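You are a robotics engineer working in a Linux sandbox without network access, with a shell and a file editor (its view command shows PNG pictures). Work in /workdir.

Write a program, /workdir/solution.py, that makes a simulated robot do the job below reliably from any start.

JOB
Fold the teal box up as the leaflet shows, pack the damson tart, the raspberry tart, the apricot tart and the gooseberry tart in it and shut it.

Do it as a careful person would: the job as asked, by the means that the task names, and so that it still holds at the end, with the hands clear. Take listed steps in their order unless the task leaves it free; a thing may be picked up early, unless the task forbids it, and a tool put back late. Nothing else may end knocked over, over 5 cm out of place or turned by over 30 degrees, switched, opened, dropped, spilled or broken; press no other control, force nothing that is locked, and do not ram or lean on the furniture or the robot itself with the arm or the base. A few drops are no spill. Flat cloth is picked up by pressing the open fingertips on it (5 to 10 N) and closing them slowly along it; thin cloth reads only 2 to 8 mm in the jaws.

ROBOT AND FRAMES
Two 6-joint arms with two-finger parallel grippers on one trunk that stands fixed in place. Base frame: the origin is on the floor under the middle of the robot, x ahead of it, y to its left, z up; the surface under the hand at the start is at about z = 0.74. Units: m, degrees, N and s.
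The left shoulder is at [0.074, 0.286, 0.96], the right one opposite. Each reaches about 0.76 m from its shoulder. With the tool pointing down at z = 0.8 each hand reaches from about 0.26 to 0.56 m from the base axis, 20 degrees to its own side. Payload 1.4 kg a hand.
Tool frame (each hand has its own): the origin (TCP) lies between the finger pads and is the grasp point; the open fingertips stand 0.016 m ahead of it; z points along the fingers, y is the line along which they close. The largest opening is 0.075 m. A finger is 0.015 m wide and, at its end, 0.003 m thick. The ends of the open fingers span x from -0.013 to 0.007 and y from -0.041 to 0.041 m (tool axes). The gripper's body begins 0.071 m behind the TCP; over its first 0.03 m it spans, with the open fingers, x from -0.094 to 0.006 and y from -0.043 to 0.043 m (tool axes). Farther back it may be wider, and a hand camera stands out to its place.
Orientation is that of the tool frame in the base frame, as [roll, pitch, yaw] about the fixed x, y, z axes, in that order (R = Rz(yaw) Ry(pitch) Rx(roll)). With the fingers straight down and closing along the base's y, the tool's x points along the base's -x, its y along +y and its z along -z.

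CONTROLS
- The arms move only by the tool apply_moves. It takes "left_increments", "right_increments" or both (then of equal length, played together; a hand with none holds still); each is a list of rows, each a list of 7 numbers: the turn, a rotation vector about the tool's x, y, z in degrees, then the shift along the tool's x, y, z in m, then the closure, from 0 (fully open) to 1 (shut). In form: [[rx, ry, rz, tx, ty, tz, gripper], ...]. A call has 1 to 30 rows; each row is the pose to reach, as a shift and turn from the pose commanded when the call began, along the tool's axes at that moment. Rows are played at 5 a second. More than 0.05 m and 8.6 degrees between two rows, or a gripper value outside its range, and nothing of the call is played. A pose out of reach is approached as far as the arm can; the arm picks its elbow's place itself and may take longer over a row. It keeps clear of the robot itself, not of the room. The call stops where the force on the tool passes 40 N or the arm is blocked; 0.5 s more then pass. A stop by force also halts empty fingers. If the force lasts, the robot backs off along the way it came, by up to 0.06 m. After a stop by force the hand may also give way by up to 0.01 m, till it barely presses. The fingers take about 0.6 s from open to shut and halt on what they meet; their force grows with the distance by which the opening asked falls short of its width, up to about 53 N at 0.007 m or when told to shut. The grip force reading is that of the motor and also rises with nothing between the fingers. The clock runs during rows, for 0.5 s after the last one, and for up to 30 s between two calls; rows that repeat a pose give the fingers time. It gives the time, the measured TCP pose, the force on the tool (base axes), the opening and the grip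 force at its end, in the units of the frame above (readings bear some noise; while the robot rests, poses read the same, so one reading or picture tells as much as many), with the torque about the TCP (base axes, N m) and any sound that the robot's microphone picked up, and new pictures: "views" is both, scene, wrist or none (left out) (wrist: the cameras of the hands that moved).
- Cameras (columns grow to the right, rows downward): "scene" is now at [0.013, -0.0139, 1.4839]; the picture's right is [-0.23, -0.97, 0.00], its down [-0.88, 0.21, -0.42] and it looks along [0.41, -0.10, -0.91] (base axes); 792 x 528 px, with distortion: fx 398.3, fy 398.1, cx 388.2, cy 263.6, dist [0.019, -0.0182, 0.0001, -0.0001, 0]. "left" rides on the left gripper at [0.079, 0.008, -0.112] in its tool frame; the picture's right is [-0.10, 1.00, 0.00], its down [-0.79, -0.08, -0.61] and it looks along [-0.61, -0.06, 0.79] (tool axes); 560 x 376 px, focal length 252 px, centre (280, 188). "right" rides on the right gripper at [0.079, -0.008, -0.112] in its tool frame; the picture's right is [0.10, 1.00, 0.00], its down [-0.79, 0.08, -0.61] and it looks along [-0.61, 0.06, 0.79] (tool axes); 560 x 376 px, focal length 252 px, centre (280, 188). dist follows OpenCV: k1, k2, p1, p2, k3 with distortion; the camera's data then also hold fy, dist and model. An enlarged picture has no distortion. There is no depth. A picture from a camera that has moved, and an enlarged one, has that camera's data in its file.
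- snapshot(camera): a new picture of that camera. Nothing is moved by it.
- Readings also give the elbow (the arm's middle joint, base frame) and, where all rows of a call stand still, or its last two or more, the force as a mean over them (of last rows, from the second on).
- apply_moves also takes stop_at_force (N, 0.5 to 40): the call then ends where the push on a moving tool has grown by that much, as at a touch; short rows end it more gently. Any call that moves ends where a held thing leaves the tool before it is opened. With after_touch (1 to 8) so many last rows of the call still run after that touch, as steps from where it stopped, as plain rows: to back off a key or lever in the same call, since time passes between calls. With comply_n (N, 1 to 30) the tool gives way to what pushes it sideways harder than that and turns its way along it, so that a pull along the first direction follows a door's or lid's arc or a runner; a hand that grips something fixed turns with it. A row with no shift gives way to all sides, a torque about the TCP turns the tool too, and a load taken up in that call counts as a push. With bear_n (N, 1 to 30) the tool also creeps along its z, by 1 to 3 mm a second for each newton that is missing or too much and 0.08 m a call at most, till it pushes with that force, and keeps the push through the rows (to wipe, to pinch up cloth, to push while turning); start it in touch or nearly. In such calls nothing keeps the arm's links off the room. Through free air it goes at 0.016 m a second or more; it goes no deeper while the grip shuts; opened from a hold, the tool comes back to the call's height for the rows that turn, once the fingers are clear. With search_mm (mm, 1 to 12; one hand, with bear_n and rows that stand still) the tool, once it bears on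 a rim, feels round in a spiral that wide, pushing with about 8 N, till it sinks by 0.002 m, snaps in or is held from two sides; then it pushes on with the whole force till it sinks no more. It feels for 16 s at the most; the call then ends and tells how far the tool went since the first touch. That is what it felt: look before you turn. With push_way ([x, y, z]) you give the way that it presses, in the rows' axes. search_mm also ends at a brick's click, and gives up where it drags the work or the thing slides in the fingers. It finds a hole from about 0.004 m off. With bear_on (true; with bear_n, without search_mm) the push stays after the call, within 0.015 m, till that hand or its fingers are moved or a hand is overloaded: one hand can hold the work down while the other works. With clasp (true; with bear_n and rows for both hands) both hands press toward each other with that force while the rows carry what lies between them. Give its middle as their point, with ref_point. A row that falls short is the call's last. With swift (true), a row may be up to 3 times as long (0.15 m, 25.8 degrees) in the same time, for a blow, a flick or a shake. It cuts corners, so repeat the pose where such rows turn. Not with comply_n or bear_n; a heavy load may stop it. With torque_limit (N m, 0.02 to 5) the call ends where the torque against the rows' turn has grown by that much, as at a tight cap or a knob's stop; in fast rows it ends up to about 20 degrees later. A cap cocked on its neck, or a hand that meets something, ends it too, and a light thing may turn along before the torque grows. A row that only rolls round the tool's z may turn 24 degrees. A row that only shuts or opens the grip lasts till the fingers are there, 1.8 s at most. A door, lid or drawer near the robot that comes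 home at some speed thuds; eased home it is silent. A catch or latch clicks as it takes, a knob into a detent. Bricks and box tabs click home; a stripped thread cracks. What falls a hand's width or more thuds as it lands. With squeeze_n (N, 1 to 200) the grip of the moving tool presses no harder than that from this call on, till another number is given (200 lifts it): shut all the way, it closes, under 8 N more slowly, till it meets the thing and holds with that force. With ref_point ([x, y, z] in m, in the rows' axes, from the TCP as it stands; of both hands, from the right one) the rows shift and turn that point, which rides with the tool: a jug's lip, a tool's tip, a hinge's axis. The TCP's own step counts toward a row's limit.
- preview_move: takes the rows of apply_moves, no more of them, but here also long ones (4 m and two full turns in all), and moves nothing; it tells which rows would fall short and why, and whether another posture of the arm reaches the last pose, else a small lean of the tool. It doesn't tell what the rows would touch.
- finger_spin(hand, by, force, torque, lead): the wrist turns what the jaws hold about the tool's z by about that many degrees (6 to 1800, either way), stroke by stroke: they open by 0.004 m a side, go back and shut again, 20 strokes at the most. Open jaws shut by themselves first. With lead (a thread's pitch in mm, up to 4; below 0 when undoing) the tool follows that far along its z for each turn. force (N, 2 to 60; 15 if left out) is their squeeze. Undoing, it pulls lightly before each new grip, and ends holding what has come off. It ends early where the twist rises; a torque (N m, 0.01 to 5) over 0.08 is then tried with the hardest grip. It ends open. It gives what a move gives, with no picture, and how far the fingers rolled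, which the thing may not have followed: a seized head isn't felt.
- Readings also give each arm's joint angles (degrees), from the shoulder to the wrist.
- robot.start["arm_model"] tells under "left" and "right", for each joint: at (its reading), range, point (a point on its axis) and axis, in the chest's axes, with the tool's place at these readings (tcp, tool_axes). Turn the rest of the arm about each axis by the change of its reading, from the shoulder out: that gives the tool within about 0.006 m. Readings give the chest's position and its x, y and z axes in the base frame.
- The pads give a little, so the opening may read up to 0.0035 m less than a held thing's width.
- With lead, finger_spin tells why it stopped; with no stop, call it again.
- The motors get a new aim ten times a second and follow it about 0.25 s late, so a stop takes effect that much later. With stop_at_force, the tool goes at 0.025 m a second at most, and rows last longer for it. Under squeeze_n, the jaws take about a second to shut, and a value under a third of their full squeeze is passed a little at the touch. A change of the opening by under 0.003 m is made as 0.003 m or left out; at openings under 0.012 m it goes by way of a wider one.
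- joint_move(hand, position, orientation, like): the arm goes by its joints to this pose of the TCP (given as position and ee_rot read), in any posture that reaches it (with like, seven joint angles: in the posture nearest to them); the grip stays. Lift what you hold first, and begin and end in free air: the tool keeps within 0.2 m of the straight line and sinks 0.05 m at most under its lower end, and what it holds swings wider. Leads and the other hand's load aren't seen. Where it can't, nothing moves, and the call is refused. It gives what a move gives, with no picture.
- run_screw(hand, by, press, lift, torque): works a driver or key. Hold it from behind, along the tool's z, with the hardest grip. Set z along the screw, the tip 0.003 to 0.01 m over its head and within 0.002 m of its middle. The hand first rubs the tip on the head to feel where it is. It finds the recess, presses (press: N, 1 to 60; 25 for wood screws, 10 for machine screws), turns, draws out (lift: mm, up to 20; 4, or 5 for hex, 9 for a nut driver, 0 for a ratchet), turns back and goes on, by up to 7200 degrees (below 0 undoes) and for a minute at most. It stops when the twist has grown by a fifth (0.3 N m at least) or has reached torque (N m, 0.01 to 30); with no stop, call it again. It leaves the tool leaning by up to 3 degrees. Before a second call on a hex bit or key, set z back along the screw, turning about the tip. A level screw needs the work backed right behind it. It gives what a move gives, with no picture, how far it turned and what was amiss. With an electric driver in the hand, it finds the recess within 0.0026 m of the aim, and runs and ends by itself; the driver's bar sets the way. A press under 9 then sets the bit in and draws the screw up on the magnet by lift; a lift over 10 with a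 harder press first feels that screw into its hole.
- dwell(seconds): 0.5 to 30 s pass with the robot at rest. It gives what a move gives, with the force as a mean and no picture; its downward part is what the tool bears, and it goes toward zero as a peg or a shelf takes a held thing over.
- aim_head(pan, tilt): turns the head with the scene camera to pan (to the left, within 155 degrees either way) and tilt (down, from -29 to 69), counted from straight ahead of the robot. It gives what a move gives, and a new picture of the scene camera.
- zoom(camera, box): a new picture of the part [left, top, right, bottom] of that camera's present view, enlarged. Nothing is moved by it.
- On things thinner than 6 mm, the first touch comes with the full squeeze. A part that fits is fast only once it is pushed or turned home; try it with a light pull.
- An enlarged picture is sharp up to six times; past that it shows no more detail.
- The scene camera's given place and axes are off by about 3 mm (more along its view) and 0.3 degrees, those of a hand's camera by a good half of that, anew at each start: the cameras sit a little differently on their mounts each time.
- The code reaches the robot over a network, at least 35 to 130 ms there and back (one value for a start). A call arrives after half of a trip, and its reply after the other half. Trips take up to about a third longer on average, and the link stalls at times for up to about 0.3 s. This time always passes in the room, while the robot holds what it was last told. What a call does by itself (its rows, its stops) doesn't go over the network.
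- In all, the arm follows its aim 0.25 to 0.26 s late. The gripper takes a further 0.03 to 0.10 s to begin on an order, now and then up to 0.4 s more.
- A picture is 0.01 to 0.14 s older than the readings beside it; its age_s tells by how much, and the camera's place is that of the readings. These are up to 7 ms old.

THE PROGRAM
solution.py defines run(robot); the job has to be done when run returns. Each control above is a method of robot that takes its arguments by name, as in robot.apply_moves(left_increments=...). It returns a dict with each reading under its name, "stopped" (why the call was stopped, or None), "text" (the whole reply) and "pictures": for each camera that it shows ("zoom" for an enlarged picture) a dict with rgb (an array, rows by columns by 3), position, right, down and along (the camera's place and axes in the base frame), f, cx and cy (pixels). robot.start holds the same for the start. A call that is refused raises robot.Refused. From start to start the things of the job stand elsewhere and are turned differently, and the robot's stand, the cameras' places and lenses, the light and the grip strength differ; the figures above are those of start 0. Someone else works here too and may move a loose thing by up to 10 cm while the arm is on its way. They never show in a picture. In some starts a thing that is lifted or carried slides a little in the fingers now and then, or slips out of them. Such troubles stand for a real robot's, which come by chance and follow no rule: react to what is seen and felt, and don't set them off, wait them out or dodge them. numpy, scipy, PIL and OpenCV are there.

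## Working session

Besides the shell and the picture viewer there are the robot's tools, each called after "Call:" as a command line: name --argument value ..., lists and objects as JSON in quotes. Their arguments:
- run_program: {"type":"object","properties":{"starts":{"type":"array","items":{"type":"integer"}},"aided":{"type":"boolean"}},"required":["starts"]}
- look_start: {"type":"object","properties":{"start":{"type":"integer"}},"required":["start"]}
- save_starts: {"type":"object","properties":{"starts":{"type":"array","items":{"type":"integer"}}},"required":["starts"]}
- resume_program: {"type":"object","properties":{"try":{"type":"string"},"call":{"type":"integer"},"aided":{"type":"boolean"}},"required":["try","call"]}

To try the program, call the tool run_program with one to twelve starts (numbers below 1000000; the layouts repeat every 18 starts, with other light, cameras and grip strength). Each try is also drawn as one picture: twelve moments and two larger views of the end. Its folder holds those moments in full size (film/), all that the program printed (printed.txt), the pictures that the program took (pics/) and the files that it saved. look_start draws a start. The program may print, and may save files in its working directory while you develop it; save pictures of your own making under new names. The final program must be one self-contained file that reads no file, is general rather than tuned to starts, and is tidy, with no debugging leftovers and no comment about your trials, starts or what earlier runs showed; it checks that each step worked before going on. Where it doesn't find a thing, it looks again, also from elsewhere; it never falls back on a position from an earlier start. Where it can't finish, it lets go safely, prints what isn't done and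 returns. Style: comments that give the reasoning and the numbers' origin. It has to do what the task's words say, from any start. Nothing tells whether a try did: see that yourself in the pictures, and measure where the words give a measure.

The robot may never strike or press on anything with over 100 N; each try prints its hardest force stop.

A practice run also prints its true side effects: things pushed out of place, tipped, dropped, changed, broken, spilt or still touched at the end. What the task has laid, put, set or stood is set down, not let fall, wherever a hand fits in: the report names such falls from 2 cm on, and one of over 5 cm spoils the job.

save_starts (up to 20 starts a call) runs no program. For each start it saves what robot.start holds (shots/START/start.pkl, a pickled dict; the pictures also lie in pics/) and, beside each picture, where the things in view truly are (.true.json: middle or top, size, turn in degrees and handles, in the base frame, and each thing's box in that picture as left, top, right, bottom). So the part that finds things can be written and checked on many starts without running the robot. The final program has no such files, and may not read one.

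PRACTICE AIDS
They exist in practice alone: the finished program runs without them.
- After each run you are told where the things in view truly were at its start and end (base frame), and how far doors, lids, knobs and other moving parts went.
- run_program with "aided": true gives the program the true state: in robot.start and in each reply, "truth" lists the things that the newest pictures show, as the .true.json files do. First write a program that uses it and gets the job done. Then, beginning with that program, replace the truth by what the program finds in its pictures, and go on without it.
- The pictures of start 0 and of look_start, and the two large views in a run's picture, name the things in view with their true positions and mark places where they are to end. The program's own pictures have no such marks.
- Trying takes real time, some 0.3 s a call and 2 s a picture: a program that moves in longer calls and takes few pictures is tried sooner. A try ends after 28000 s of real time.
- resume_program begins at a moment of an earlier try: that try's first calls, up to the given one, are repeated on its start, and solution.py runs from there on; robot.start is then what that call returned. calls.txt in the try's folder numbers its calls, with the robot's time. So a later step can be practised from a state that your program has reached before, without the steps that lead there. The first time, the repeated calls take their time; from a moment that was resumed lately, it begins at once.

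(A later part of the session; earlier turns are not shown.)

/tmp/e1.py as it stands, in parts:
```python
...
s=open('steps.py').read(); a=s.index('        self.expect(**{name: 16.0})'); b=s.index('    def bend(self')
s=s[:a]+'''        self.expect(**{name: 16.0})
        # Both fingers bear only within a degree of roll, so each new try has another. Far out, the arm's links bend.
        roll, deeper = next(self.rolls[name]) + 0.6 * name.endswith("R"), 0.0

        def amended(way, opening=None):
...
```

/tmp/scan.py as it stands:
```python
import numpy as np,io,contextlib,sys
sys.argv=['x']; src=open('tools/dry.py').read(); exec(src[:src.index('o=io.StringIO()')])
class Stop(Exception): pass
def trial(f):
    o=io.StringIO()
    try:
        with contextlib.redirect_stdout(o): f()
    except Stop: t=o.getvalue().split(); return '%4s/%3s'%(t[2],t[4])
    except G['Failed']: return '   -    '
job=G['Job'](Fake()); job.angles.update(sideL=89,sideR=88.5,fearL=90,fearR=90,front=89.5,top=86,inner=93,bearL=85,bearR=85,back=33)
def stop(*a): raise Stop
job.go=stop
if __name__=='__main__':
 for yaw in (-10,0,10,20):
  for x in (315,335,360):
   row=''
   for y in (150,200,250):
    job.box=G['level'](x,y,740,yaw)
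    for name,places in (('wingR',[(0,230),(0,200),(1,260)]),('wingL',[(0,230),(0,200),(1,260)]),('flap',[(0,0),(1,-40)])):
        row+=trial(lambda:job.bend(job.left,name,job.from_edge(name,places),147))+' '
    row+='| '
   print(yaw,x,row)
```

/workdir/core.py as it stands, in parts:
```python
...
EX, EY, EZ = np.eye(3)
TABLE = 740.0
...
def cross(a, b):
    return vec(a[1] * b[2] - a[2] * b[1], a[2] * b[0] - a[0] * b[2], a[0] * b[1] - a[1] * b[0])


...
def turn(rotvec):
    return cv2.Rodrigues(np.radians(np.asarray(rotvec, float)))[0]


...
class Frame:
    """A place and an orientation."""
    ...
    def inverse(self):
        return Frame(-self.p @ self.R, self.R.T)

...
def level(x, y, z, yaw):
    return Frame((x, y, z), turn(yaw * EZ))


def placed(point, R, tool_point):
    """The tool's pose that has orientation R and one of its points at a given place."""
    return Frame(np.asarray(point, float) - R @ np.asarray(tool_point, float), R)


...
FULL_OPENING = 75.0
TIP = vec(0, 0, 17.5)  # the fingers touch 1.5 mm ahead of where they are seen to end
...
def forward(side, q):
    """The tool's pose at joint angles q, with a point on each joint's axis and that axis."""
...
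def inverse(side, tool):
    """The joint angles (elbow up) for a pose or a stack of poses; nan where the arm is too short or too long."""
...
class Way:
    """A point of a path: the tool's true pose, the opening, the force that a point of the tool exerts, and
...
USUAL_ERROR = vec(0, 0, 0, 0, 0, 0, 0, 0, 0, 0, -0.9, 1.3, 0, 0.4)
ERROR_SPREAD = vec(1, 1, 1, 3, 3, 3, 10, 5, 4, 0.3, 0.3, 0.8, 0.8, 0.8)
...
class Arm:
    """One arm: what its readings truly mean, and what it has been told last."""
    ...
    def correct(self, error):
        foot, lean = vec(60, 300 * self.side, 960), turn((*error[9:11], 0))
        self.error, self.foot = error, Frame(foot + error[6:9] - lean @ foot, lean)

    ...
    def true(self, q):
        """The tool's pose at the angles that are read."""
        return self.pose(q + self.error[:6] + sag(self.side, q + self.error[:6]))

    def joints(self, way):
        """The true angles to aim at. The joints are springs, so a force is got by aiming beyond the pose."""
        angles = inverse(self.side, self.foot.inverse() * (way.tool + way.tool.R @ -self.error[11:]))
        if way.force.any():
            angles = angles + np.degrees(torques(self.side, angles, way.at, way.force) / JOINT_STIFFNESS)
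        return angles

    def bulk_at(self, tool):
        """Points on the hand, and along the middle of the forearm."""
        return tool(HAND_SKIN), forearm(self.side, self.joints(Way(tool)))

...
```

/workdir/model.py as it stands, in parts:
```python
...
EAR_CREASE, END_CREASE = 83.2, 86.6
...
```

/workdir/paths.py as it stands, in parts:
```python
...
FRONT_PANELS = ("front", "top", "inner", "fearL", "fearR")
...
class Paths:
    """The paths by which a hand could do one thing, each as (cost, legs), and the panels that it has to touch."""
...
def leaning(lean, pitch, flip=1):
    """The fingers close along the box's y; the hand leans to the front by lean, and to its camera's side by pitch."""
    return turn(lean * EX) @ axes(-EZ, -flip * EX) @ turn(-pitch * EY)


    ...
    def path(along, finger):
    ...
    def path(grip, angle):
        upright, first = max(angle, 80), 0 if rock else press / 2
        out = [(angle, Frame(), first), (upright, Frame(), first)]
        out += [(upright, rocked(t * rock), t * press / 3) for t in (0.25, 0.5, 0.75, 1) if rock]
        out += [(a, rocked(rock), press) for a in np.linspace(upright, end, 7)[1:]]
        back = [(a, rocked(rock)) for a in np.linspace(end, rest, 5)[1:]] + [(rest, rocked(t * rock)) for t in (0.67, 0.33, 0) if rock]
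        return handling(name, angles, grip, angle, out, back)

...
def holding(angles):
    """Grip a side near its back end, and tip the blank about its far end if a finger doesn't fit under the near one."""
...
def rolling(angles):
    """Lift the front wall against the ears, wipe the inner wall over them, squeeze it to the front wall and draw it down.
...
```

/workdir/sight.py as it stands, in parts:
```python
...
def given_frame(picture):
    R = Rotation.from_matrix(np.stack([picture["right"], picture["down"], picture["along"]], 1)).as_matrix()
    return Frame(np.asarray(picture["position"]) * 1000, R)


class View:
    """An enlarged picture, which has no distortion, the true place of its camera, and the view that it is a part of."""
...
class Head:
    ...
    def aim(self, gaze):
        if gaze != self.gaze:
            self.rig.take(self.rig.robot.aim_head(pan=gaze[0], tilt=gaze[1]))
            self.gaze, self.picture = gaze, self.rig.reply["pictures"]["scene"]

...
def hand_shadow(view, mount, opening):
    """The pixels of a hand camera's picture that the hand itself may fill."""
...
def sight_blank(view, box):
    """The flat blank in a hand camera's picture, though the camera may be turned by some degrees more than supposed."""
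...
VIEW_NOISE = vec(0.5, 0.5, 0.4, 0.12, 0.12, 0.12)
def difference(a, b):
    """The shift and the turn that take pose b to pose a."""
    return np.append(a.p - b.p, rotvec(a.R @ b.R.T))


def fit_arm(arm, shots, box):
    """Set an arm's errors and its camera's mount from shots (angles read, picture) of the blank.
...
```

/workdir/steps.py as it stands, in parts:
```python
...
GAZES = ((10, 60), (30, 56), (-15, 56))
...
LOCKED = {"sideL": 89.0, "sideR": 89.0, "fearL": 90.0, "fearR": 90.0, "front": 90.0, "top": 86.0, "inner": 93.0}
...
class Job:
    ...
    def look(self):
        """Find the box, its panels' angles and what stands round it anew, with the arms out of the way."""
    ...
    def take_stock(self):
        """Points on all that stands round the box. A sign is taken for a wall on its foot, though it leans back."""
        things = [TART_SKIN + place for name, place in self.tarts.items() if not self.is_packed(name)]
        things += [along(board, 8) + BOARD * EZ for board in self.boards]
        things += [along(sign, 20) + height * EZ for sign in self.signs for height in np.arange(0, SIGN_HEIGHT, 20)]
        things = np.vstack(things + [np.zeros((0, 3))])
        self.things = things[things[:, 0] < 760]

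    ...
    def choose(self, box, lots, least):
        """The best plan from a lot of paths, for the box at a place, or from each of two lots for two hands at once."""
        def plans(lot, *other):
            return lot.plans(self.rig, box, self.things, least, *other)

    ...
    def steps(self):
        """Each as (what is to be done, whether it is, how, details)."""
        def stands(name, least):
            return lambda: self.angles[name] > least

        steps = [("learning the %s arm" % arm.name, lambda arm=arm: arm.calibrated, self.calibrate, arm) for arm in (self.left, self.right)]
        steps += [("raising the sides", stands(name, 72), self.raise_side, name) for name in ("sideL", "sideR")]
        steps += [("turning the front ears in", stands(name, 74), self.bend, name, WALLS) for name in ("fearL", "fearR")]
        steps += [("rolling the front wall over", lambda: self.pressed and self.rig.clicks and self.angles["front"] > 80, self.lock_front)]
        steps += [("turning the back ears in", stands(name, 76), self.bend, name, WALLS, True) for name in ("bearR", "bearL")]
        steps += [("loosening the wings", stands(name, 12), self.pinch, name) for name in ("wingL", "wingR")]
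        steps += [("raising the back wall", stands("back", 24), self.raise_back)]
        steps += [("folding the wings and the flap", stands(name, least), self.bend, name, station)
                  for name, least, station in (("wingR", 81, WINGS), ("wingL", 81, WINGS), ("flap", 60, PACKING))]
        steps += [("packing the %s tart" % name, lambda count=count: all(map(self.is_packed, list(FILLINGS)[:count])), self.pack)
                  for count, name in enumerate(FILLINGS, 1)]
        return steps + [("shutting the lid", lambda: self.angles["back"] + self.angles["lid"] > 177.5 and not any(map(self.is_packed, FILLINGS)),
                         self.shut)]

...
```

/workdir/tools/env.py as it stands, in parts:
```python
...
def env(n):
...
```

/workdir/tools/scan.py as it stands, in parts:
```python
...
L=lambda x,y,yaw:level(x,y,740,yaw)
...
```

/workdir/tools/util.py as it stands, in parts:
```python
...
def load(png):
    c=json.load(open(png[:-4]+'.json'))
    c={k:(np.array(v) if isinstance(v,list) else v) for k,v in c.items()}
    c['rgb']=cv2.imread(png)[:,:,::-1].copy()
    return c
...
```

```bash
cd /workdir; for s in 109 116 114; do echo "=== $s"; sed '/== rolling/q' runs/108_start$s/printed.txt | awk '/== sideL/{f=1} f' | grep -v '^$' | tr '\n' ' ' | sed 's/  */ /g; s/== /\n/g; s/(left hand): the held thing left the tool/LEFT/g; s/raising the sides://g' | cut -c1-2600; echo; done;  for s in 115 111 8; do echo "=== $s"; awk '/== packing/{f=1} f' runs/108_start$s/printed.txt| grep -v '^$' | tr '\n' ' ' | sed 's/  */ /g; s/== /\n/g; s/ hand): the held thing left the tool/LEFT/g; s/packing the//g'; echo; done
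```

```text
=== 109

sideL pinch l8 #114 s96 (478 158 -12) sideL=16 bend l8 #130 s98 (482 159 -12) sideL=42 ->(360 240 10) #145 s98 (369 240 10) bend l7 #161 s96 (367 240 10) sideL=78 
sideR pinch l8 #173 s97 (359 239 10) sideR=14 ->(340 200 30) #188 s89 (340 201 30) bend l4 STOP #196 row 4 LEFT o0.0/75.0 g39.3/0.0  the left hand lost its hold #205 s89! (304 184 28) sideR=18 bend l6 #221 s86! (299 178 28) sideR=23 fearR=4 bearR=5(1) bend l6 #235 s88 (301 176 28) sideR=50 bend l7 #251 s88 (303 177 28) sideR=79 fearR=-0 bearR=0 
fearL ->(360 240 10) NO ~>(410 180 28) #262 s90 (346 178 30) sideR=66 ->(360 240 10) #277 s97 (359 239 10) bend l8 #293 s95 (355 243 13) fearL=85 
fearR ->(330 280 10) #308 s96 (328 280 10) bend l3 #324 s97 (332 285 7) fearR=85 
rolling the front wall over 

=== 116

sideL pinch l8 #114 s95 (389 38 -2) sideL=16 ->(400 240 15) #129 s97 (424 242 14) sideL=20 bend l7 #145 s94 (425 243 15) sideL=42 bend l5 #160 s92 (423 243 14) sideL=77 
sideR pinch l8 STOP #167 row 4 (left hand): force 40 N o62.2/75.0 g0.0/0.2 #173 s94 (416 241 14) sideR=12 pinch l8 #185 s94 (412 241 14) ->(350 200 30) #200 s86 (351 201 30) bend l3 #214 s85 (347 195 30) sideR=43 bend l7 #230 s87 (350 196 29) sideR=79 
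fearL ->(360 240 10) #245 s96 (360 239 10) bend l8 #261 s95 (358 241 12) fearL=86 
fearR ->(360 240 5) #276 s97 (361 241 6) bend l6 #292 s95 (364 245 4) fearR=86 
rolling the front wall over 

=== 114

sideL pinch l8 #118 s93 (354 216 -36) sideL=10 pinch l8 #136 s93 (367 211 -35) ->(400 240 20) NO ~>(410 211 -35) #147 s93 (367 211 -35) ->(400 240 20) NO ~>(410 211 -35) #158 s93 (367 211 -35) ->(400 240 20) NO ~>(410 211 -35) #169 s93 (367 211 -35) ->(400 240 20) NO ~>(410 211 -35) #180 s93 (367 211 -35)  there is no place where the hands can get at the box #182 s93 (367 211 -35) ->(400 240 20) NO ~>(410 211 -35) #193 s93 (367 211 -35) ->(400 240 20) NO ~>(410 211 -35) #204 s93 (367 211 -35) ->(400 240 20) NO ~>(410 211 -35) #215 s93 (367 211 -35) ->(400 240 20) NO ~>(410 211 -35) #226 s93 (367 211 -35)  there is no place where the hands can get at the box #228 s93 (367 211 -35) pinch l8 #249 s95 (427 172 -33) pinch l8 #263 s94 (430 167 -33) bend l7 STOP #270 row 5 LEFT o0.0/74.9 g39.1/0.1  the left hand lost its hold #277 s92 (457 154 -30) bend l8 STOP #284 row 6 LEFT o0.0/74.9 g40.0/0.1  the left hand lost its hold #292 s93 (481 143 -27) sideL=14 bend l8 STOP #299 row 6 LEFT o0.0/74.9 g38.6/0.0  the left hand lost its hold #307 s94 (507 133 -24) bend l8 STOP #314 row 6 LEFT o0.0/74.9 g39.1/0.1  the left hand lost its hold #322 s93 (531 124 -21) bend l8 STOP #329 row 7 LEFT o0.0/74.9 g39.2/0.0  the left hand lost its hold #337 s93 (550 118 -17) bend l8 STOP #344 row 6 LEFT o0.0/74.9 g39.5/0.1  the left hand lost its hold #352 s94 (575 116 -11) FAILED raising the sides END calls 352 real 726s FAILED raising the sides 

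=== 115

 damson tart ->(420 120 15) #555 s98 (424 120 15) pack r3 took True w49.4 o49.5 #578 s98 (424 120 15) damson at [33.8 34.1] 
 raspberry tart pack r2 STOP #584 row 2 (rightLEFT o42.3/49.3 g0.1/1.1 took True w48.7 o48.5 #606 s98 (424 120 15) raspberry at [ 34.9 -36. ] 
 apricot tart pack r3 STOP #612 row 2 (rightLEFT o42.3/49.3 g0.1/1.2 took True w49.4 o49.0 #629 s97 (424 120 15) apricot at [-34.7 36. ] 
 gooseberry tart pack r3 STOP #635 row 2 (rightLEFT o42.3/49.3 g0.2/1.0 took True w49.4 o49.3 #652 s97 (424 120 15) gooseberry at [-34.8 -35.8] 
shutting the lid shut r7 l8 #676 s84 (426 107 14) back=89 lid=95 flap=94 END calls 676 real 1572s #676 s84 (426 107 14) back=89 lid=95 flap=94 
=== 111

 damson tart ->(420 120 15) #616 s96 (420 117 16) pack r2 STOP #623 row 2 (rightLEFT o42.5/47.9 g0.1/2.0 took True w49.4 o47.9 #640 s96 (420 117 16) damson at [32.6 35.2] 
 raspberry tart pack r2 STOP #647 row 2 (rightLEFT o42.5/49.0 g0.0/0.8 took True w49.4 o49.0 #664 s96 (420 117 16) raspberry at [ 32.6 -34.7] 
 apricot tart pack r2 STOP #671 row 2 (rightLEFT o42.5/49.0 g0.0/1.0 took True w49.4 o49.0 #688 s95 (420 117 15) apricot at [-37.7 34. ] 
 gooseberry tart pack r2 took True w48.7 o48.6 #717 s95 (420 117 16) gooseberry at [-33.1 -39.3] 
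shutting the lid shut r7 l8 #741 s96 (419 118 15) back=90 lid=93 flap=86 END calls 741 real 1780s #741 s96 (419 118 15) back=90 lid=93 flap=86 
=== 8

 damson tart pack r0 STOP #503 row 2 (rightLEFT o42.3/47.6 g0.1/0.8 took True w49.4 o49.7 #522 s97 (421 140 15) damson at [34.3 36. ] 
 raspberry tart pack r0 STOP #543 row 2 (rightLEFT o42.3/47.3 g0.1/0.2 took True w47.3 o47.3 #560 s97 (421 140 15) raspberry at [-32.4 34.3] 
 apricot tart pack r2 STOP #567 row 2 (rightLEFT o42.3/49.0 g0.0/0.7 took True w48.7 o46.9 #589 s97 (421 140 15) apricot at [ 34.8 -34.6] 
 gooseberry tart pack r2 STOP #600 row 2 (rightLEFT o42.3/48.6 g0.0/1.3 STOP #605 row 2 (rightLEFT o42.3/47.9 g0.1/1.1 took True w48.0 o47.9 #622 s96 (421 140 15) gooseberry at [-36.6 -35.7] 
shutting the lid shut r8 l8 #646 s96 (423 128 14) back=88 lid=96 flap=90 END calls 646 real 1503s #646 s96 (423 128 14) back=88 lid=96 flap=90 
```

```bash
cd /workdir
python3 - <<'E'
import pickle,numpy as np,glob
np.set_printoptions(precision=1,suppress=True,linewidth=200)
for d in sorted(glob.glob('runs/108_*')):
    S=pickle.load(open(d+'/states.pkl','rb')); s=S[max(S)]
    for a in s['arms']: print(d[9:], np.array(a['mount'][1]), np.array(a['mount'][2]), np.array(a['error'][1]))
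E
grep -n "^def \|^class \|    def " sight.py; sed -n '/^def hand_shadow/,$p' sight.py
```

```text
start109 [  78.5    8.3 -109. ] [-28.5 -31.4  91.8] [ 0.7  0.9 -0.1  1.5  2.3 -3.4  3.8 -1.8 -0.3 -0.1 -1.2  1.6  0.9  0.5]
start109 [  76.    -5.8 -112.8] [-30.7 -27.7  81.2] [  0.4   0.   -0.   -3.4   0.1  -0.4 -14.7   0.9   1.6  -0.1  -1.    0.8  -0.1   0.9]
start111 [  78.4    7.8 -113.2] [-28.4 -31.3  91.8] [-0.3  0.3 -0.  -0.4 -1.4 -0.4 -8.6  5.2 -0.4  0.1 -1.   1.3  0.1  0.4]
start111 [  78.9   -7.4 -109.5] [-30.6 -27.7  81.2] [ -0.2  -0.3  -0.4  -2.7  -0.9   1.5 -20.    1.5   0.3   0.   -0.6   1.2   0.1   0.6]
start114 [  76.6    8.6 -112.4] [-28.5 -31.4  91.8] [-0.3  0.5 -0.7  7.6  0.8 -0.3 27.6 -8.2 -6.  -0.2 -1.   1.4  0.   4.3]
start114 [  75.9   -8.1 -110.6] [-30.6 -27.7  81.1] [ 0.   0.1  0.2  0.7 -0.5 -2.7  7.8 -2.  -2.4  0.1 -1.1  1.3 -0.8  0.9]
start115 [  78.     8.1 -110.9] [-28.5 -31.2  91.8] [ 0.5  0.5 -0.6 -0.3  1.6  2.6 -7.4  3.4 -0.6 -0.1 -1.   1.3  0.3  0.8]
start115 [  79.6   -8.4 -115.3] [-30.4 -27.8  81.1] [  0.6   0.2  -0.7  -3.3   1.5  -4.4 -21.1   5.2   2.1   0.4  -0.4   1.2   0.4   2. ]
start116 [  76.2    9.1 -113.9] [-28.4 -31.5  91.8] [-0.5  0.3  0.   2.2 -0.3  1.3  8.1  1.3 -1.9  0.3 -0.8  1.2  0.2  0.1]
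start116 [  79.2   -8.8 -112.6] [-30.7 -27.7  81.1] [ 0.7  0.4  0.3  0.6  1.5 -2.3  6.3  4.8  1.2  0.4 -0.7  1.4 -0.3  0.3]
start8 [  77.     8.3 -111.3] [-28.4 -31.4  91.7] [-0.5  0.3  0.   2.2 -0.2  1.   7.7 -0.6 -1.6  0.3 -0.8  1.3  0.2 -0.1]
start8 [  77.8   -7.9 -112.7] [-30.6 -27.7  81.1] [ 0.7  0.2  0.4  0.7  1.5 -2.   6.2  3.4  0.7  0.3 -0.7  1.3 -0.1 -0.3]
5:def given_frame(picture):
10:class View:
13:    def __init__(self, picture, frame):
24:    def project(self, points):
28:    def at(self, image, points):
33:    def steps(self, image, points, normals, reach, fits):
52:def across_sight(eye, points, tangents):
57:def robust_step(slopes, offsets, noise, spread, drift):
72:def make_chart():
80:def make_rims():
96:def shows_teal(eye, frames, points):
113:def teal_borders(eye, box, angles, names=PANELS):
126:def border_score(view, box, angles):
138:def fit_box(view, box, angles, reaches, spread, loose=(), names=PANELS):
167:def blobs(mask, least):
173:def grown(mask, cells):
177:class TableMap:
182:    def __init__(self, view):
189:    def cells(self, points):
194:    def cover(self, box, angles):
201:    def teal_patch(self):
206:    def find_box(self, angles, near=None):
223:    def astray(self, box, angles, before):
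228:    def survey(self, box, angles, extent=None):
251:def sight_box(view, box, angles, guesses):
258:    def worth(fit):
276:def tints(rgb):
282:def find_tart(view, name, middle, reach, cell, table):
293:    def like(colour):
298:    def means(image, inner, outer):
318:class Head:
321:    def __init__(self, rig):
324:    def aim(self, gaze):
329:    def view(self, points=None, margin=15):
345:    def level(self):
363:def make_finger_edges():
377:def camera_mount(pictures, given):
393:def hand_shadow(view, mount, opening):
402:def sight_blank(view, box):
415:def difference(a, b):
420:def fit_arm(arm, shots, box):
440:        def misfits(error):
def hand_shadow(view, mount, opening):
    """The pixels of a hand camera's picture that the hand itself may fill."""
    height, width = view.teal.shape
    rows, columns = np.mgrid[2:height:4, 2:width:4]
    rays = np.dstack([(np.dstack([columns, rows]) - view.centre) / view.f, np.ones(rows.shape)]).reshape(-1, 3)
    gap = np.min([hand_gap(mount(rays * depth), opening) for depth in range(60, 165, 4)], 0)
    return cv2.resize(np.float32(gap.reshape(rows.shape)), (width, height)) < 3.5


def sight_blank(view, box):
    """The flat blank in a hand camera's picture, though the camera may be turned by some degrees more than supposed."""
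    points, normals, _ = teal_borders(view.frame.p, box, {})
    probes = (points[::3] + vec(-15, -5, 5, 15)[:, None, None] * normals[::3]) - view.frame.p
    turns = [view.frame.R @ turn(angles) @ view.frame.R.T for angles in np.mgrid[-9:10:1.5, -9:10:1.5, -6:7:3].reshape(3, -1).T]
    scores = [np.nansum((view.at(view.teal, probes @ R.T + view.frame.p) - 0.5) * vec(1, 1, -1, -1)[:, None]) for R in turns]
    R = turns[int(np.argmax(scores))]
    return fit_box(view, Frame(view.frame.p + R @ (box.p - view.frame.p), R @ box.R), {}, (12, 8, 5, 3, 2, 2), vec(30, 30, 15, 4, 4, 4))[::2]


VIEW_NOISE = vec(0.5, 0.5, 0.4, 0.12, 0.12, 0.12)


def difference(a, b):
    """The shift and the turn that take pose b to pose a."""
    return np.append(a.p - b.p, rotvec(a.R @ b.R.T))


def fit_arm(arm, shots, box):
    """Set an arm's errors and its camera's mount from shots (angles read, picture) of the blank.

    Gives the number of shots that agree with them.
    """
    q, picture = shots[0]
    arm.mount = camera_mount([picture for _, picture in shots], forward(arm.side, q)[0].inverse() * given_frame(picture))
    views = [View(picture, None) for _, picture in shots]
    hidden = hand_shadow(views[0], arm.mount, FULL_OPENING)
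    for _ in range(2):
        sightings = []
        for (q, _), view in zip(shots, views):
            view.frame, view.teal[hidden] = arm.true(q) * arm.mount, np.nan
            seen, certainty = sight_blank(view, box)
            # The joints' friction puts each pose off a little, which counts the more the farther the blank is.
            lever = np.eye(6)
            lever[:3, 3:] = np.radians(np.cross(np.eye(3), seen.p - arm.true(q).p)).T
            doubt = 4 * np.linalg.inv(certainty) + lever @ np.diag(VIEW_NOISE ** 2) @ lever.T
            sightings.append((q, arm.true(q).inverse() * seen, np.linalg.inv(np.linalg.cholesky(doubt))))

        def misfits(error):
            arm.correct(error)
            return np.array([weight @ difference(arm.true(q) * seen, box) for q, seen, weight in sightings])

        for loss in ("soft_l1", "cauchy"):
            arm.correct(least_squares(lambda error: np.append(misfits(error), (error - USUAL_ERROR) / ERROR_SPREAD),
                                      arm.error, loss=loss, f_scale=2).x)
    return int((np.abs(misfits(arm.error)).max(1) < 4.5).sum())
```

```bash
cd /workdir; python3 - <<'E'
import pickle,numpy as np,glob,re
np.set_printoptions(precision=1,suppress=True,linewidth=200)
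R={}
for f in sorted(glob.glob('runs/*/states.pkl')):
    d=f.split('/')[1]
    if int(d[:3])<74: continue
    S=pickle.load(open(f,'rb')); s=S[max(S)]; n=int(d.split('start')[1].split('_')[0])
    R.setdefault(n%18,{})[n]=[(np.array(a['mount'][1]), np.array(a['error'][1])) for a in s['arms'] if a['mount']]
for l in sorted(R):
    for k in (0,1):
        print(l,'LR'[k],'j',list(R[l].values())[-1][k][1][3:6],' '.join('%d:%s/%.0f'%(n,v[k][1][11:],v[k][0][2]+112) for n,v in R[l].items() if len(v)>k).replace('[ ','[').replace('  ',' '))
E
sed -n '/^def make_finger_edges/,/^def hand_shadow/p' sight.py
```

```text
0 L j [-1.   0.1 -1.6] 0:[0.9 -0.1 -0. ]/1 54:[1. -0.4 0.2]/1 72:[1.3 -0.4 0.6]/-1
0 R j [-0.9  0.1  3.8] 0:[0.9 -0.  0.6]/-2 54:[0.7 -0.5 1.1]/0 72:[0.9 -0.2 1. ]/1
1 L j [ 1.5  2.3 -3.4] 1:[1.4 0.7 0.2]/0 55:[1.7 0.9 0.4]/-4 109:[1.6 0.9 0.5]/3
1 R j [-3.4  0.1 -0.4] 1:[1.2 -0.3 0.8]/1 55:[1.2 0.2 1. ]/-0 109:[0.8 -0.1 0.9]/-1
2 L j [2.9 1.4 0.8] 38:[1.8 0.4 0.4]/-1
2 R j [-2.7  4.7  2.4] 38:[2.2 -0.4 0.9]/-0
3 L j [-0.4 -1.4 -0.4] 3:[1.2 -0.  0.9]/0 57:[1.7 -0.4 0.2]/2 75:[0.9 -0.4 0.7]/0 111:[1.3 0.1 0.4]/-1
3 R j [-2.7 -0.9  1.5] 3:[1.2 0.5 0.3]/0 111:[1.2 0.1 0.6]/2
4 L j [-2.5  0.8  1.6] 40:[1.3 -0.2 0.2]/5 58:[0.8 0.4 0.4]/2 76:[1.1 0. -0. ]/1
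4 R j [0.1 1.1 4.6] 58:[1.5 0.3 0.1]/-0 76:[1.4 -0.3 0.2]/2
5 L j [ 2.7 -3.7  0.7] 41:[0.2 1. 0.7]/-1 59:[0.9 0.6 0.8]/2
5 R j [-3.3  0.5 -3.2] 41:[0.8 0. 0.9]/2 59:[1.4 0.1 0.5]/1
6 L j [ 7.6  0.8 -0.3] 42:[1.5 0.9 5.3]/1 60:[1. 0. 1.8]/-2 78:[0.9 0.3 5. ]/-1 114:[1.4 0. 4.3]/-0
6 R j [ 0.7 -0.5 -2.7] 60:[0.5 0.2 0.8]/1 78:[1. -0.  1.1]/-2 114:[1.3 -0.8 0.9]/1
7 L j [-0.3  1.6  2.6] 43:[1. 0.3 0.8]/-1 61:[1.2 0.3 0.8]/-0 79:[0.8 0. 2.7]/3 115:[1.3 0.3 0.8]/1
7 R j [-3.3  1.5 -4.4] 43:[1.7 0.2 0.5]/1 61:[1. -0.3 0.7]/-2 115:[1.2 0.4 2. ]/-3
8 L j [ 2.2 -0.3  1.3] 8:[1.3 0.2 -0.1]/1 80:[1.3 -0.1 0.5]/-0 116:[1.2 0.2 0.1]/-2
8 R j [ 0.6  1.5 -2.3] 8:[1.3 -0.1 -0.3]/-1 80:[1.5 -0.1 0.4]/4 116:[1.4 -0.3 0.3]/-1
9 L j [-2.   1.2  3.1] 45:[1.  0.3 -0.2]/-1
9 R j [-0.4 -1.3 -2.9] 45:[2.1 0.5 0.5]/1
10 L j [-0.6  0.4  3.9] 10:[0.5 -0.1 -0.1]/0
10 R j [ 1.   0.5 -0.6] 10:[0.8 -0.2 1. ]/-3
11 L j [-2.4 -1.  -1.7] 47:[0.8 -0.3 0.1]/2 65:[1.3 -0.1 0.5]/2 83:[1.1 0.4 0.2]/3
11 R j [ 0.3  0.3 -3.7] 65:[0.5 0.3 1.9]/-0 83:[1.2 -0.3 1.1]/-1
12 L j [-1.7  0.5 -0. ] 12:[1.5 0.5 0.2]/-1 84:[1.3 -0.2 0.5]/-5
12 R j [ 2.1  3.4 -1.6] 12:[2.3 -0.5 1.4]/0 84:[2.1 -0.5 0.9]/-3
13 L j [-0.5  0.6  1.8] 67:[1. 0. 0.6]/0 85:[1.9 -0.3 0.2]/1
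def make_finger_edges():
    """Points on the edges that the open fingers show the camera, and directions with the finger to their left."""
    rows = []
    for a, b, count in (((6, 2.1, 12.5), (6, 6.63, -13.11), 14), ((6, 8.2, -16.8), (6, 21.99, -50), 16),
                        ((-32.1, 0, -20), (-8.66, 0, 14), 16), ((6, 0.64, 16), (6, 0.8, 16), 3)):
        for side in (1, -1):
            start, end = ((vec(*corner) + EY * FULL_OPENING / 2) * (1, side, 1) for corner in (a, b))
            rows += [(*point, *unit(start - end) * side) for point in np.linspace(start, end, count)]
    return np.hsplit(np.array(rows), 2)


FINGER_EDGES = make_finger_edges()


def camera_mount(pictures, given):
    """A hand camera's place in the tool's frame, from where it sees the open fingers.

    They are dark and stay in place, so in the mean of some pictures they stand out against whatever was behind.
    """
    view = View({**pictures[0], "rgb": np.mean([picture["rgb"] for picture in pictures], 0)}, given)
    dark, (points, tangents), drift = -view.rgb.mean(2), FINGER_EDGES, np.zeros(3)
    for reach in (6, 4, 2, 1, 1):
        normals = across_sight(view.frame.p, points, tangents)
        offsets, found, pixel = view.steps(dark, points, normals, reach,
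                                           lambda inner, outer: view.at(dark, inner) > view.at(dark, outer) + 20)
        change = robust_step(-normals[found], offsets[found], np.hypot(pixel[found] / 2, reach / 6), np.full(3, 3.0), drift)[0]
        view.frame, drift = view.frame + change, drift + change
    return view.frame


def hand_shadow(view, mount, opening):Traceback (most recent call last):
  File "<stdin>", line 11, in <module>
IndexError: list index out of range
```

```bash
cd /workdir; cat tools/env.py | head -30; cat tools/util.py | head -20; cat runs/108_start114/pics/016_zoom.json | head -c 600; ls runs/108_start114/pics | grep zoom.png | head -36 | tr '\n' ' '; sed -n 1,70p sight.py
```

```text
JOB=1
exec(open('/workdir/tools/scan.py').read())
import json,glob
def rich(v):
    if isinstance(v, tuple) and v[0] == 'F': return Frame(v[1], turn(v[2]))
    if isinstance(v, tuple) and v[0] == 'A': return np.array(v[1])
    if isinstance(v, dict): return {k: rich(x) for k, x in v.items()}
    return [rich(x) for x in v] if isinstance(v, list) else v
R.Refused=Failed
def env(n):
    job=Job(R()); T={t['name']:t for t in json.load(open('/workdir/shots/%d/pics/000_scene.true.json'%n))['things']}
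    job.box=L(*LAYOUTS[n]); job.tarts={k:vec(*T[k+' tart']['centre'])*1000-9*EZ for k in FILLINGS}
    c=np.mean(list(job.tarts.values()),0); job.boards=[L(*c[:2],T['damson tart']['yaw'])([(-82,-92,0),(82,-92,0),(82,92,0),(-82,92,0)])]
    job.edge={10:132,12:224}.get(n,job.box(card_points({}))[:,0].min()-30); job.known=False
    for f in glob.glob('/workdir/runs/*/states.pkl'):
        if int(f.split('start')[1].split('/')[0])%18==n:
            S=rich(list(pickle.load(open(f,'rb')).values())[0])['job']; job.edge,job.signs=S['table'][0][0] if 'table' in S else S['edge'],S['signs']; job.known=True; break
    job.table=[vec(job.edge,-470,740),vec(760,740,740)]; job.take_stock(); return job
def why(lot,box,job=None,n=6):
    rg=job.rig if job else rig; things=job.things if job else NONE; out=[]
    for cost,tools,legs in lot.paths:
      for arm in (rg.left,rg.right):
        if arm.name not in lot.hands: continue
        W=[w.on(box) for w in sum(legs,[])]; m=[float(arm.margin(w)) for w in W]; i=int(np.argmin(m))
        if m[i]<-80: out.append((-90,cost,arm.name,'reach',i)); continue
        c=[rg.clearance(arm,w.tool,w.opening,things) for w in W]; f=[cdist(arm.bulk_at(w.tool)[1],w.box(lot.card)).min()-FOREARM_RADIUS for w in W]
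        out.append((round(min(m[i],min(c),min(f)),1),round(cost,1),arm.name,'joint',round(m[i],1),i,arm.joints(W[i]).round(),'clear',round(min(c),1),int(np.argmin(c)),'fore',round(min(f),1)))
    for o in sorted(out,key=lambda o:-o[0])[:n]: print(*o)
import cv2,glob,json,numpy as np
def load(png):
    c=json.load(open(png[:-4]+'.json'))
    c={k:(np.array(v) if isinstance(v,list) else v) for k,v in c.items()}
    c['rgb']=cv2.imread(png)[:,:,::-1].copy()
    return c
def project(c,P):
    d=np.asarray(P,float)-c['position']
    z=d@c['along']; x=d@c['right']/z; y=d@c['down']/z
    if 'dist' in c:
        k1,k2,p1,p2,k3=c['dist']; r2=x*x+y*y; s=1+k1*r2+k2*r2*r2+k3*r2**3
        x,y=x*s+2*p1*x*y+p2*(r2+2*x*x),y*s+p1*(r2+2*y*y)+2*p2*x*y
    return np.stack([c['cx']+c['f']*x,c['cy']+c.get('fy',c['f'])*y],-1)
{"position": [0.4386, 0.3285, 0.9846], "right": [-0.968, 0.2462, 0.0481], "down": [0.2507, 0.9428, 0.2199], "along": [0.0087, 0.2249, -0.9743], "f": 251.7, "cx": 280.0, "cy": 188.0, "age_s": 0.016}009_zoom.png 010_zoom.png 011_zoom.png 012_zoom.png 016_zoom.png 020_zoom.png 023_zoom.png 027_zoom.png 031_zoom.png 034_zoom.png 038_zoom.png 041_zoom.png 045_zoom.png 050_zoom.png 054_zoom.png 058_zoom.png 063_zoom.png 064_zoom.png 067_zoom.png 068_zoom.png 073_zoom.png 077_zoom.png 080_zoom.png 084_zoom.png 087_zoom.png 091_zoom.png 094_zoom.png 098_zoom.png 101_zoom.png 105_zoom.png 108_zoom.png 111_zoom.png 116_zoom.png 117_zoom.png 120_zoom.png 121_zoom.png 

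# ---------------------------------------------------------------- pictures

def given_frame(picture):
    R = Rotation.from_matrix(np.stack([picture["right"], picture["down"], picture["along"]], 1)).as_matrix()
    return Frame(np.asarray(picture["position"]) * 1000, R)


class View:
    """An enlarged picture, which has no distortion, the true place of its camera, and the view that it is a part of."""

    def __init__(self, picture, frame):
        self.whole = self
        self.frame, self.f, self.centre = frame, picture["f"], vec(picture["cx"], picture["cy"]) - 0.5
        self.rgb = cv2.GaussianBlur(picture["rgb"].astype(np.float32), (0, 0), 0.7)
        red, green, blue = self.rgb.transpose(2, 0, 1)
        # The card's faces have 2 to 2.5 times as much green as red, and about as much blue as green.
        # Its cut edges and the wood are more red than green, and the robot is grey.
        self.greener = green - red
        self.teal = np.clip(((green - red) / (green + red + 8) - 0.08) / 0.16, 0, 1)
        self.teal[(blue > 1.25 * green) | (blue < 0.6 * green - 12)] = 0  # a face in the shade takes the wood's cast

    def project(self, points):
        local = self.frame.local(points)
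        return local[..., :2] / np.maximum(local[..., 2:], 1) * self.f + self.centre

    def at(self, image, points):
        """An image's values where a grid of points is seen; nan outside the picture."""
        pixels = self.project(points).astype(np.float32)
        return cv2.remap(image, pixels, None, cv2.INTER_LINEAR, borderValue=(np.nan,) * 4) if pixels.size else pixels[..., 0]

    def steps(self, image, points, normals, reach, fits):
        """How far along each normal, within reach, the image falls most steeply, and whether it does at all.

        fits(inner, outer) tells where the points to both sides of a step look as they should.
        """
        pixel = self.frame.local(points)[:, 2:] / self.f
        count = int(np.clip(np.median(reach / pixel), 1.5, 60) * 2)
        shifts = np.arange(-count - 5, count + 6) / 2 * pixel
        grid = points[:, None] + shifts[..., None] * normals[:, None]
        profile = np.nan_to_num(self.at(image, grid))
        fall = (profile[:, :-2] - profile[:, 2:])[:, 3:-3]
        before, peak, after = fall[:, :-2], fall[:, 1:-1], fall[:, 2:]
        good = fits(grid[:, :-10], grid[:, 10:]) & (peak >= before) & (peak >= after) & (peak > 2)
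        rows, best = np.arange(len(points)), np.where(good, -np.abs(shifts[:, 5:-5]), -1e6).argmax(1)
        before, peak, after = before[rows, best], peak[rows, best], after[rows, best]
        fine = np.clip((before - after) / (before - 2 * peak + after - 1e-6) / 4, -0.25, 0.25)
        return shifts[rows, best + 5] + fine * pixel[:, 0], good[rows, best], pixel[:, 0]


def across_sight(eye, points, tangents):
    normals = np.cross(points - eye, tangents)
    return normals / np.linalg.norm(normals, axis=1, keepdims=True)


def robust_step(slopes, offsets, noise, spread, drift):
    """The change that best explains the offsets, with no heed of outliers, and how sure of it one can be.

    The unknowns were expected within spread of a value from which they have come by drift already.
    """
    change = np.zeros(len(spread))
    for _ in range(6):
        weights = 1 / (noise ** 2 + (offsets - slopes @ change) ** 2)
        certainty = slopes.T @ (slopes * weights[:, None]) + np.diag(spread ** -2.0)
        change = np.linalg.solve(certainty, slopes.T @ (weights * offsets) - drift / spread ** 2)
    return change, certainty


# ---------------------------------------------------------------- the box in a picture
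```

```bash
cd /workdir; cat > tools/recal.py <<'E'
# collects the sightings of the calibration of every run that still has its pictures -> /tmp/sight.pkl
import sys,glob,json,pickle,os
sys.path.insert(0,'/workdir/tools'); from util import load
exec(''.join(open('/workdir/'+f).read() for f in 'core.py model.py sight.py paths.py steps.py'.split()))
S0=pickle.load(open('/workdir/shots/0/start.pkl','rb'))
class Rb:
    def __init__(s,pics): s.start=S0; s.pics=pics; s.Refused=Failed
    def zoom(s,**k): return {'pictures':{'zoom':load(s.pics.pop(0))}}
    def aim_head(s,**k): return {**S0,'pictures':{'scene':load(s.scene)}}
OUT={}
for d in sys.argv[2:]:
    fs=sorted(glob.glob(d+'/pics/*zoom.png'))[:40]; hand=[f for f in fs if abs(json.load(open(f[:-3]+'json'))['cx']-280)<.6 and json.load(open(f[:-3]+'json'))['f']<300][:24]
    rb=Rb(fs[:4]); rb.scene=sorted(glob.glob(d+'/pics/*scene.png'))[1]; job=Job(rb); job.head.aim(GAZES[0]); job.box=job.head.level()
    if not job.box: print(d,'nobox'); continue
    job.left.parked=job.right.parked=True; job.look()
    for arm,F in ((job.left,hand[:12]),(job.right,hand[12:])):
        M=forward(arm.side,arm.q)[0].inverse()*given_frame(S0['pictures'][arm.name]); shots=[]
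        for f in F: p=load(f); shots.append((inverse(arm.side,given_frame(p)*M.inverse()),p))
        n=fit_arm(arm,shots,job.box); views=[View(p,None) for _,p in shots]; hidden=hand_shadow(views[0],arm.mount,FULL_OPENING); L=[]
        for (q,_),view in zip(shots,views):
            view.frame,view.teal[hidden]=arm.true(q)*arm.mount,np.nan; seen,cert=sight_blank(view,job.box)
            lever=np.eye(6); lever[:3,3:]=np.radians(np.cross(np.eye(3),seen.p-arm.true(q).p)).T
            s=arm.true(q).inverse()*seen; L.append((q,s.p,s.R,np.linalg.inv(np.linalg.cholesky(4*np.linalg.inv(cert)+lever@np.diag(VIEW_NOISE**2)@lever.T))))
        OUT[os.path.basename(d),arm.name]=dict(L=L,box=(job.box.p,job.box.R),error=arm.error,n=n)
pickle.dump(OUT,open(sys.argv[1],'wb'))
E
(timeout 560 python3 tools/recal.py /tmp/s1.pkl runs/088_* runs/108_start114 > /tmp/r1.log 2>&1 &  timeout 560 python3 tools/recal.py /tmp/s2.pkl runs/089_* > /tmp/r2.log 2>&1; wait); cat /tmp/r1.log /tmp/r2.log; ls -la /tmp/s?.pkl
```

```text
ls: cannot access '/tmp/s?.pkl': No such file or directory
```

```bash
cd /workdir; export OMP_NUM_THREADS=1 OPENBLAS_NUM_THREADS=1; (nohup python3 tools/recal.py /tmp/s1.pkl runs/088_* runs/108_start114 > /tmp/r1.log 2>&1 &) ; (nohup python3 tools/recal.py /tmp/s2.pkl runs/089_* > /tmp/r2.log 2>&1 &) ; sleep 570; ls /tmp/s?.pkl
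```

```text
Still running in the background as job /tmp/bash_jobs.1000/0846ca40f7fb (pid 6375).ls: cannot access '/tmp/s?.pkl': No such file or directory
```

```bash
cd /workdir; ls /tmp/s?.pkl; cat /tmp/r?.log; cat tools/scan.py | head -20; cat > /tmp/f1.py <<'E'
exec(open('/workdir/tools/env.py').read())
job=env(8); job.tarts={}; job.boards=[]; job.signs=[]; job.take_stock(); rg=job.rig
A={**job.angles,'sideL':78,'sideR':78,'fearL':86,'fearR':86}
def seat_lot(angles,opts,force=28):
    def path(x,lean,pitch,quarter):
        R=leaning(lean,pitch)@turn(quarter*EZ); corner=TIP-5*np.sign(round(R[2,0],2))*EX
        def way(z,press=0.0): return Way(placed((x,4-END_CREASE,z),R,corner),0,-press*EZ,corner)
        return [way(80)],[way(56),way(49),way(51,force)]
    return Paths(('left',),[(0,path(*o)) for o in opts],angles,FRONT_PANELS)
B={**A,**LOCKED}; opts=list(itertools.product((45,65),(0,-15,-25,-35),(-30,-15,0,15),(0,-90,90,45,-45))); lots=[seat_lot(B,[o]) for o in opts]
T=[]
for pose in ((360,240,10),(364,261,4),(366,221,10),(395,225,12),(340,230,0)):
    box=L(*pose); h,r=job.choose(box,[holding(A),rolling(A)],1); w=r.legs[3][0]; lt=box.inverse()*w.tool
    print(pose,'right x %.0f pitch %.0f merit %.1f'%(lt(TIP)[0],np.degrees(np.arcsin(lt.R[0,2])),r.merit))
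    other=rg.right.bulk_at(w.tool)
    T.append([(p.merit if (p:=next(l.plans(rg,box,job.things,-10,other),None)) else -10) for l in lots])
T=np.array(T)
for o,t in zip(opts,T.T):
    if t.min()>2: print(o,t.round())
E
python3 /tmp/f1.py
```

```text
Shell command timed out.
Tool interaction exceeded 880.0 seconds.
```

```bash

```

```text
(no output)
```

```bash
ps aux --sort=-%cpu | head -5 | cut -c1-160; free -m; ls -la /tmp/s?.pkl; cat /tmp/r?.log
```

```text
USER       PID %CPU %MEM    VSZ   RSS TTY      STAT START   TIME COMMAND
root        51  6.6  0.0      0     0 ?        S    Jan03  29:43 [kswapd0]
root         1  0.4  0.3  66928 12868 ?        S<Ll Jan03   2:05 /process_api --firecracker-init --addr 0.0.0.0:2024 --max-ws-buffer-size 32768 --block-local-co
root       356  0.2  0.0      0     0 ?        I<   Jan03   1:17 [kworker/1:1H-kblockd]
               total        used        free      shared  buff/cache   available
Mem:            3984         288        3775          13          90        3696
Swap:              0           0           0ls: cannot access '/tmp/s?.pkl': No such file or directory
```

```bash
cd /workdir; export OMP_NUM_THREADS=1 OPENBLAS_NUM_THREADS=1; ( ulimit -v 3000000; /usr/bin/env bash -c 'time timeout 200 python3 -X faulthandler tools/recal.py /tmp/s0.pkl runs/108_start114' ) 2>&1 | tail -12
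```

```text
real	0m10.709s
user	0m10.402s
sys	0m0.181s
```

```bash
cd /workdir; export OMP_NUM_THREADS=1 OPENBLAS_NUM_THREADS=1; mkdir -p /tmp/sg; ulimit -v 1700000; ls -d runs/088_* runs/089_* runs/108_start114 | xargs -P2 -I{} sh -c 'timeout 40 python3 tools/recal.py /tmp/sg/$(basename {}).pkl {} 2>&1 | tail -2'; ls /tmp/sg | wc -l
```

```text
25
```

```bash
cd /workdir; grep -n "whole" sight.py steps.py; export OMP_NUM_THREADS=1 OPENBLAS_NUM_THREADS=1; cat > /tmp/f2.py <<'E'
import glob,pickle
exec(''.join(open('/workdir/'+f).read() for f in 'core.py model.py sight.py'.split()))
np.set_printoptions(precision=1,suppress=True,linewidth=200)
S0=pickle.load(open('/workdir/shots/0/start.pkl','rb')); D={}
for f in glob.glob('/tmp/sg/*.pkl'): D.update(pickle.load(open(f,'rb')))
def fit(arm,d,spread):
    box=Frame(*d['box'])
    def mis(e): arm.correct(e); return np.array([w@difference(arm.true(q)*Frame(p,R),box) for q,p,R,w in d['L']])
    def res(e): m=mis(e).ravel(); return np.append(np.sign(m)*np.sqrt(4*np.log1p(m*m/4)),(e-USUAL_ERROR)/spread)
    e=least_squares(res,d['error']).x; return e,np.sqrt((res(e)[:-14]**2).mean()),np.sqrt((res(d['error'])[:-14]**2).mean())
for (run,name),d in sorted(D.items(),key=lambda k:(k[0][1],int(k[0][0].split('start')[1])%18)):
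    arm=Arm(name,S0); arm.correct(d['error']); Q=[arm.joints(Way(placed((x,200*arm.side,TABLE),leaning(0,0),TIP)))-d['error'][:6] for x in (300,480)]
    P=np.array([arm.true(q)(TIP) for q in Q]); sp=ERROR_SPREAD.copy(); sp[11:]=0.3; sp[6]=15
    e,r,r0=fit(arm,d,sp); arm.correct(e); dP=np.array([arm.true(q)(TIP) for q in Q])-P
    if np.abs(dP).max()>0.8 or r>1.3: print(run[9:],name[0],d['n'],'rms %.2f>%.2f'%(r0,r),'j',e[:6],'foot',e[6:11],'tool was',d['error'][11:],'dz',dP[:,2],'dx',dP[:,0])
E
timeout 500 python3 /tmp/f2.py
```

```text
sight.py:14:        self.whole = self
sight.py:129:    near, wide = (one.at(one.teal, points[:, None] + vec(-1.5, 1.5)[:, None] * normals[:, None]) for one in (view, view.whole))
steps.py:57:                view.whole = wideTraceback (most recent call last):
  File "/tmp/f2.py", line 12, in <module>
    arm=Arm(name,S0); arm.correct(d['error']); Q=[arm.joints(Way(placed((x,200*arm.side,TABLE),leaning(0,0),TIP)))-d['error'][:6] for x in (300,480)]
                                                                                               ^^^^^^^
NameError: name 'leaning' is not defined
```

```bash
cd /workdir; export OMP_NUM_THREADS=1 OPENBLAS_NUM_THREADS=1; sed -i "s/model.py sight.py'/model.py sight.py paths.py'/" /tmp/f2.py; timeout 500 python3 /tmp/f2.py | sed 's/  */ /g'
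```

```text
91 l 12 rms 0.72>0.77 j [ 0.9 0.7 -0. 1.4 2.4 -3.5] foot [ 5.5 -4.5 -0.7 -0. -1.1] tool was [1.5 0.9 1.5] dz [-0.1 -0.1] dx [0.4 0.1]
114 l 10 rms 1.17>1.29 j [-0.3 0.2 0.3 6.9 0.7 -0.4] foot [30.4 -8.5 -7. -0.1 -1. ] tool was [1.3 0.4 4.4] dz [0.9 0.3] dx [-0.6 0.5]
114 l 10 rms 1.18>1.29 j [-0.3 0.2 0.2 6.9 0.7 -0.3] foot [30.2 -8.4 -7.1 -0.1 -1. ] tool was [1.4 0.3 4.3] dz [0.9 0.4] dx [-0.5 0.6]
115 r 12 rms 0.70>0.78 j [ 0.7 0.3 -0.7 -3.3 1.6 -4.3] foot [-20. 5.5 0.3 0.5 -0.6] tool was [1.5 0.1 2.4] dz [0.4 0.3] dx [1. 0.8]
105 r 12 rms 0.66>0.74 j [-0.4 0.5 -0.6 -0.4 -0.1 -1.5] foot [-8. -0.9 -2.5 0.2 -1.1] tool was [0.9 0.1 2.6] dz [ 0.1 -0.4] dx [-0.7 -1. ]
```

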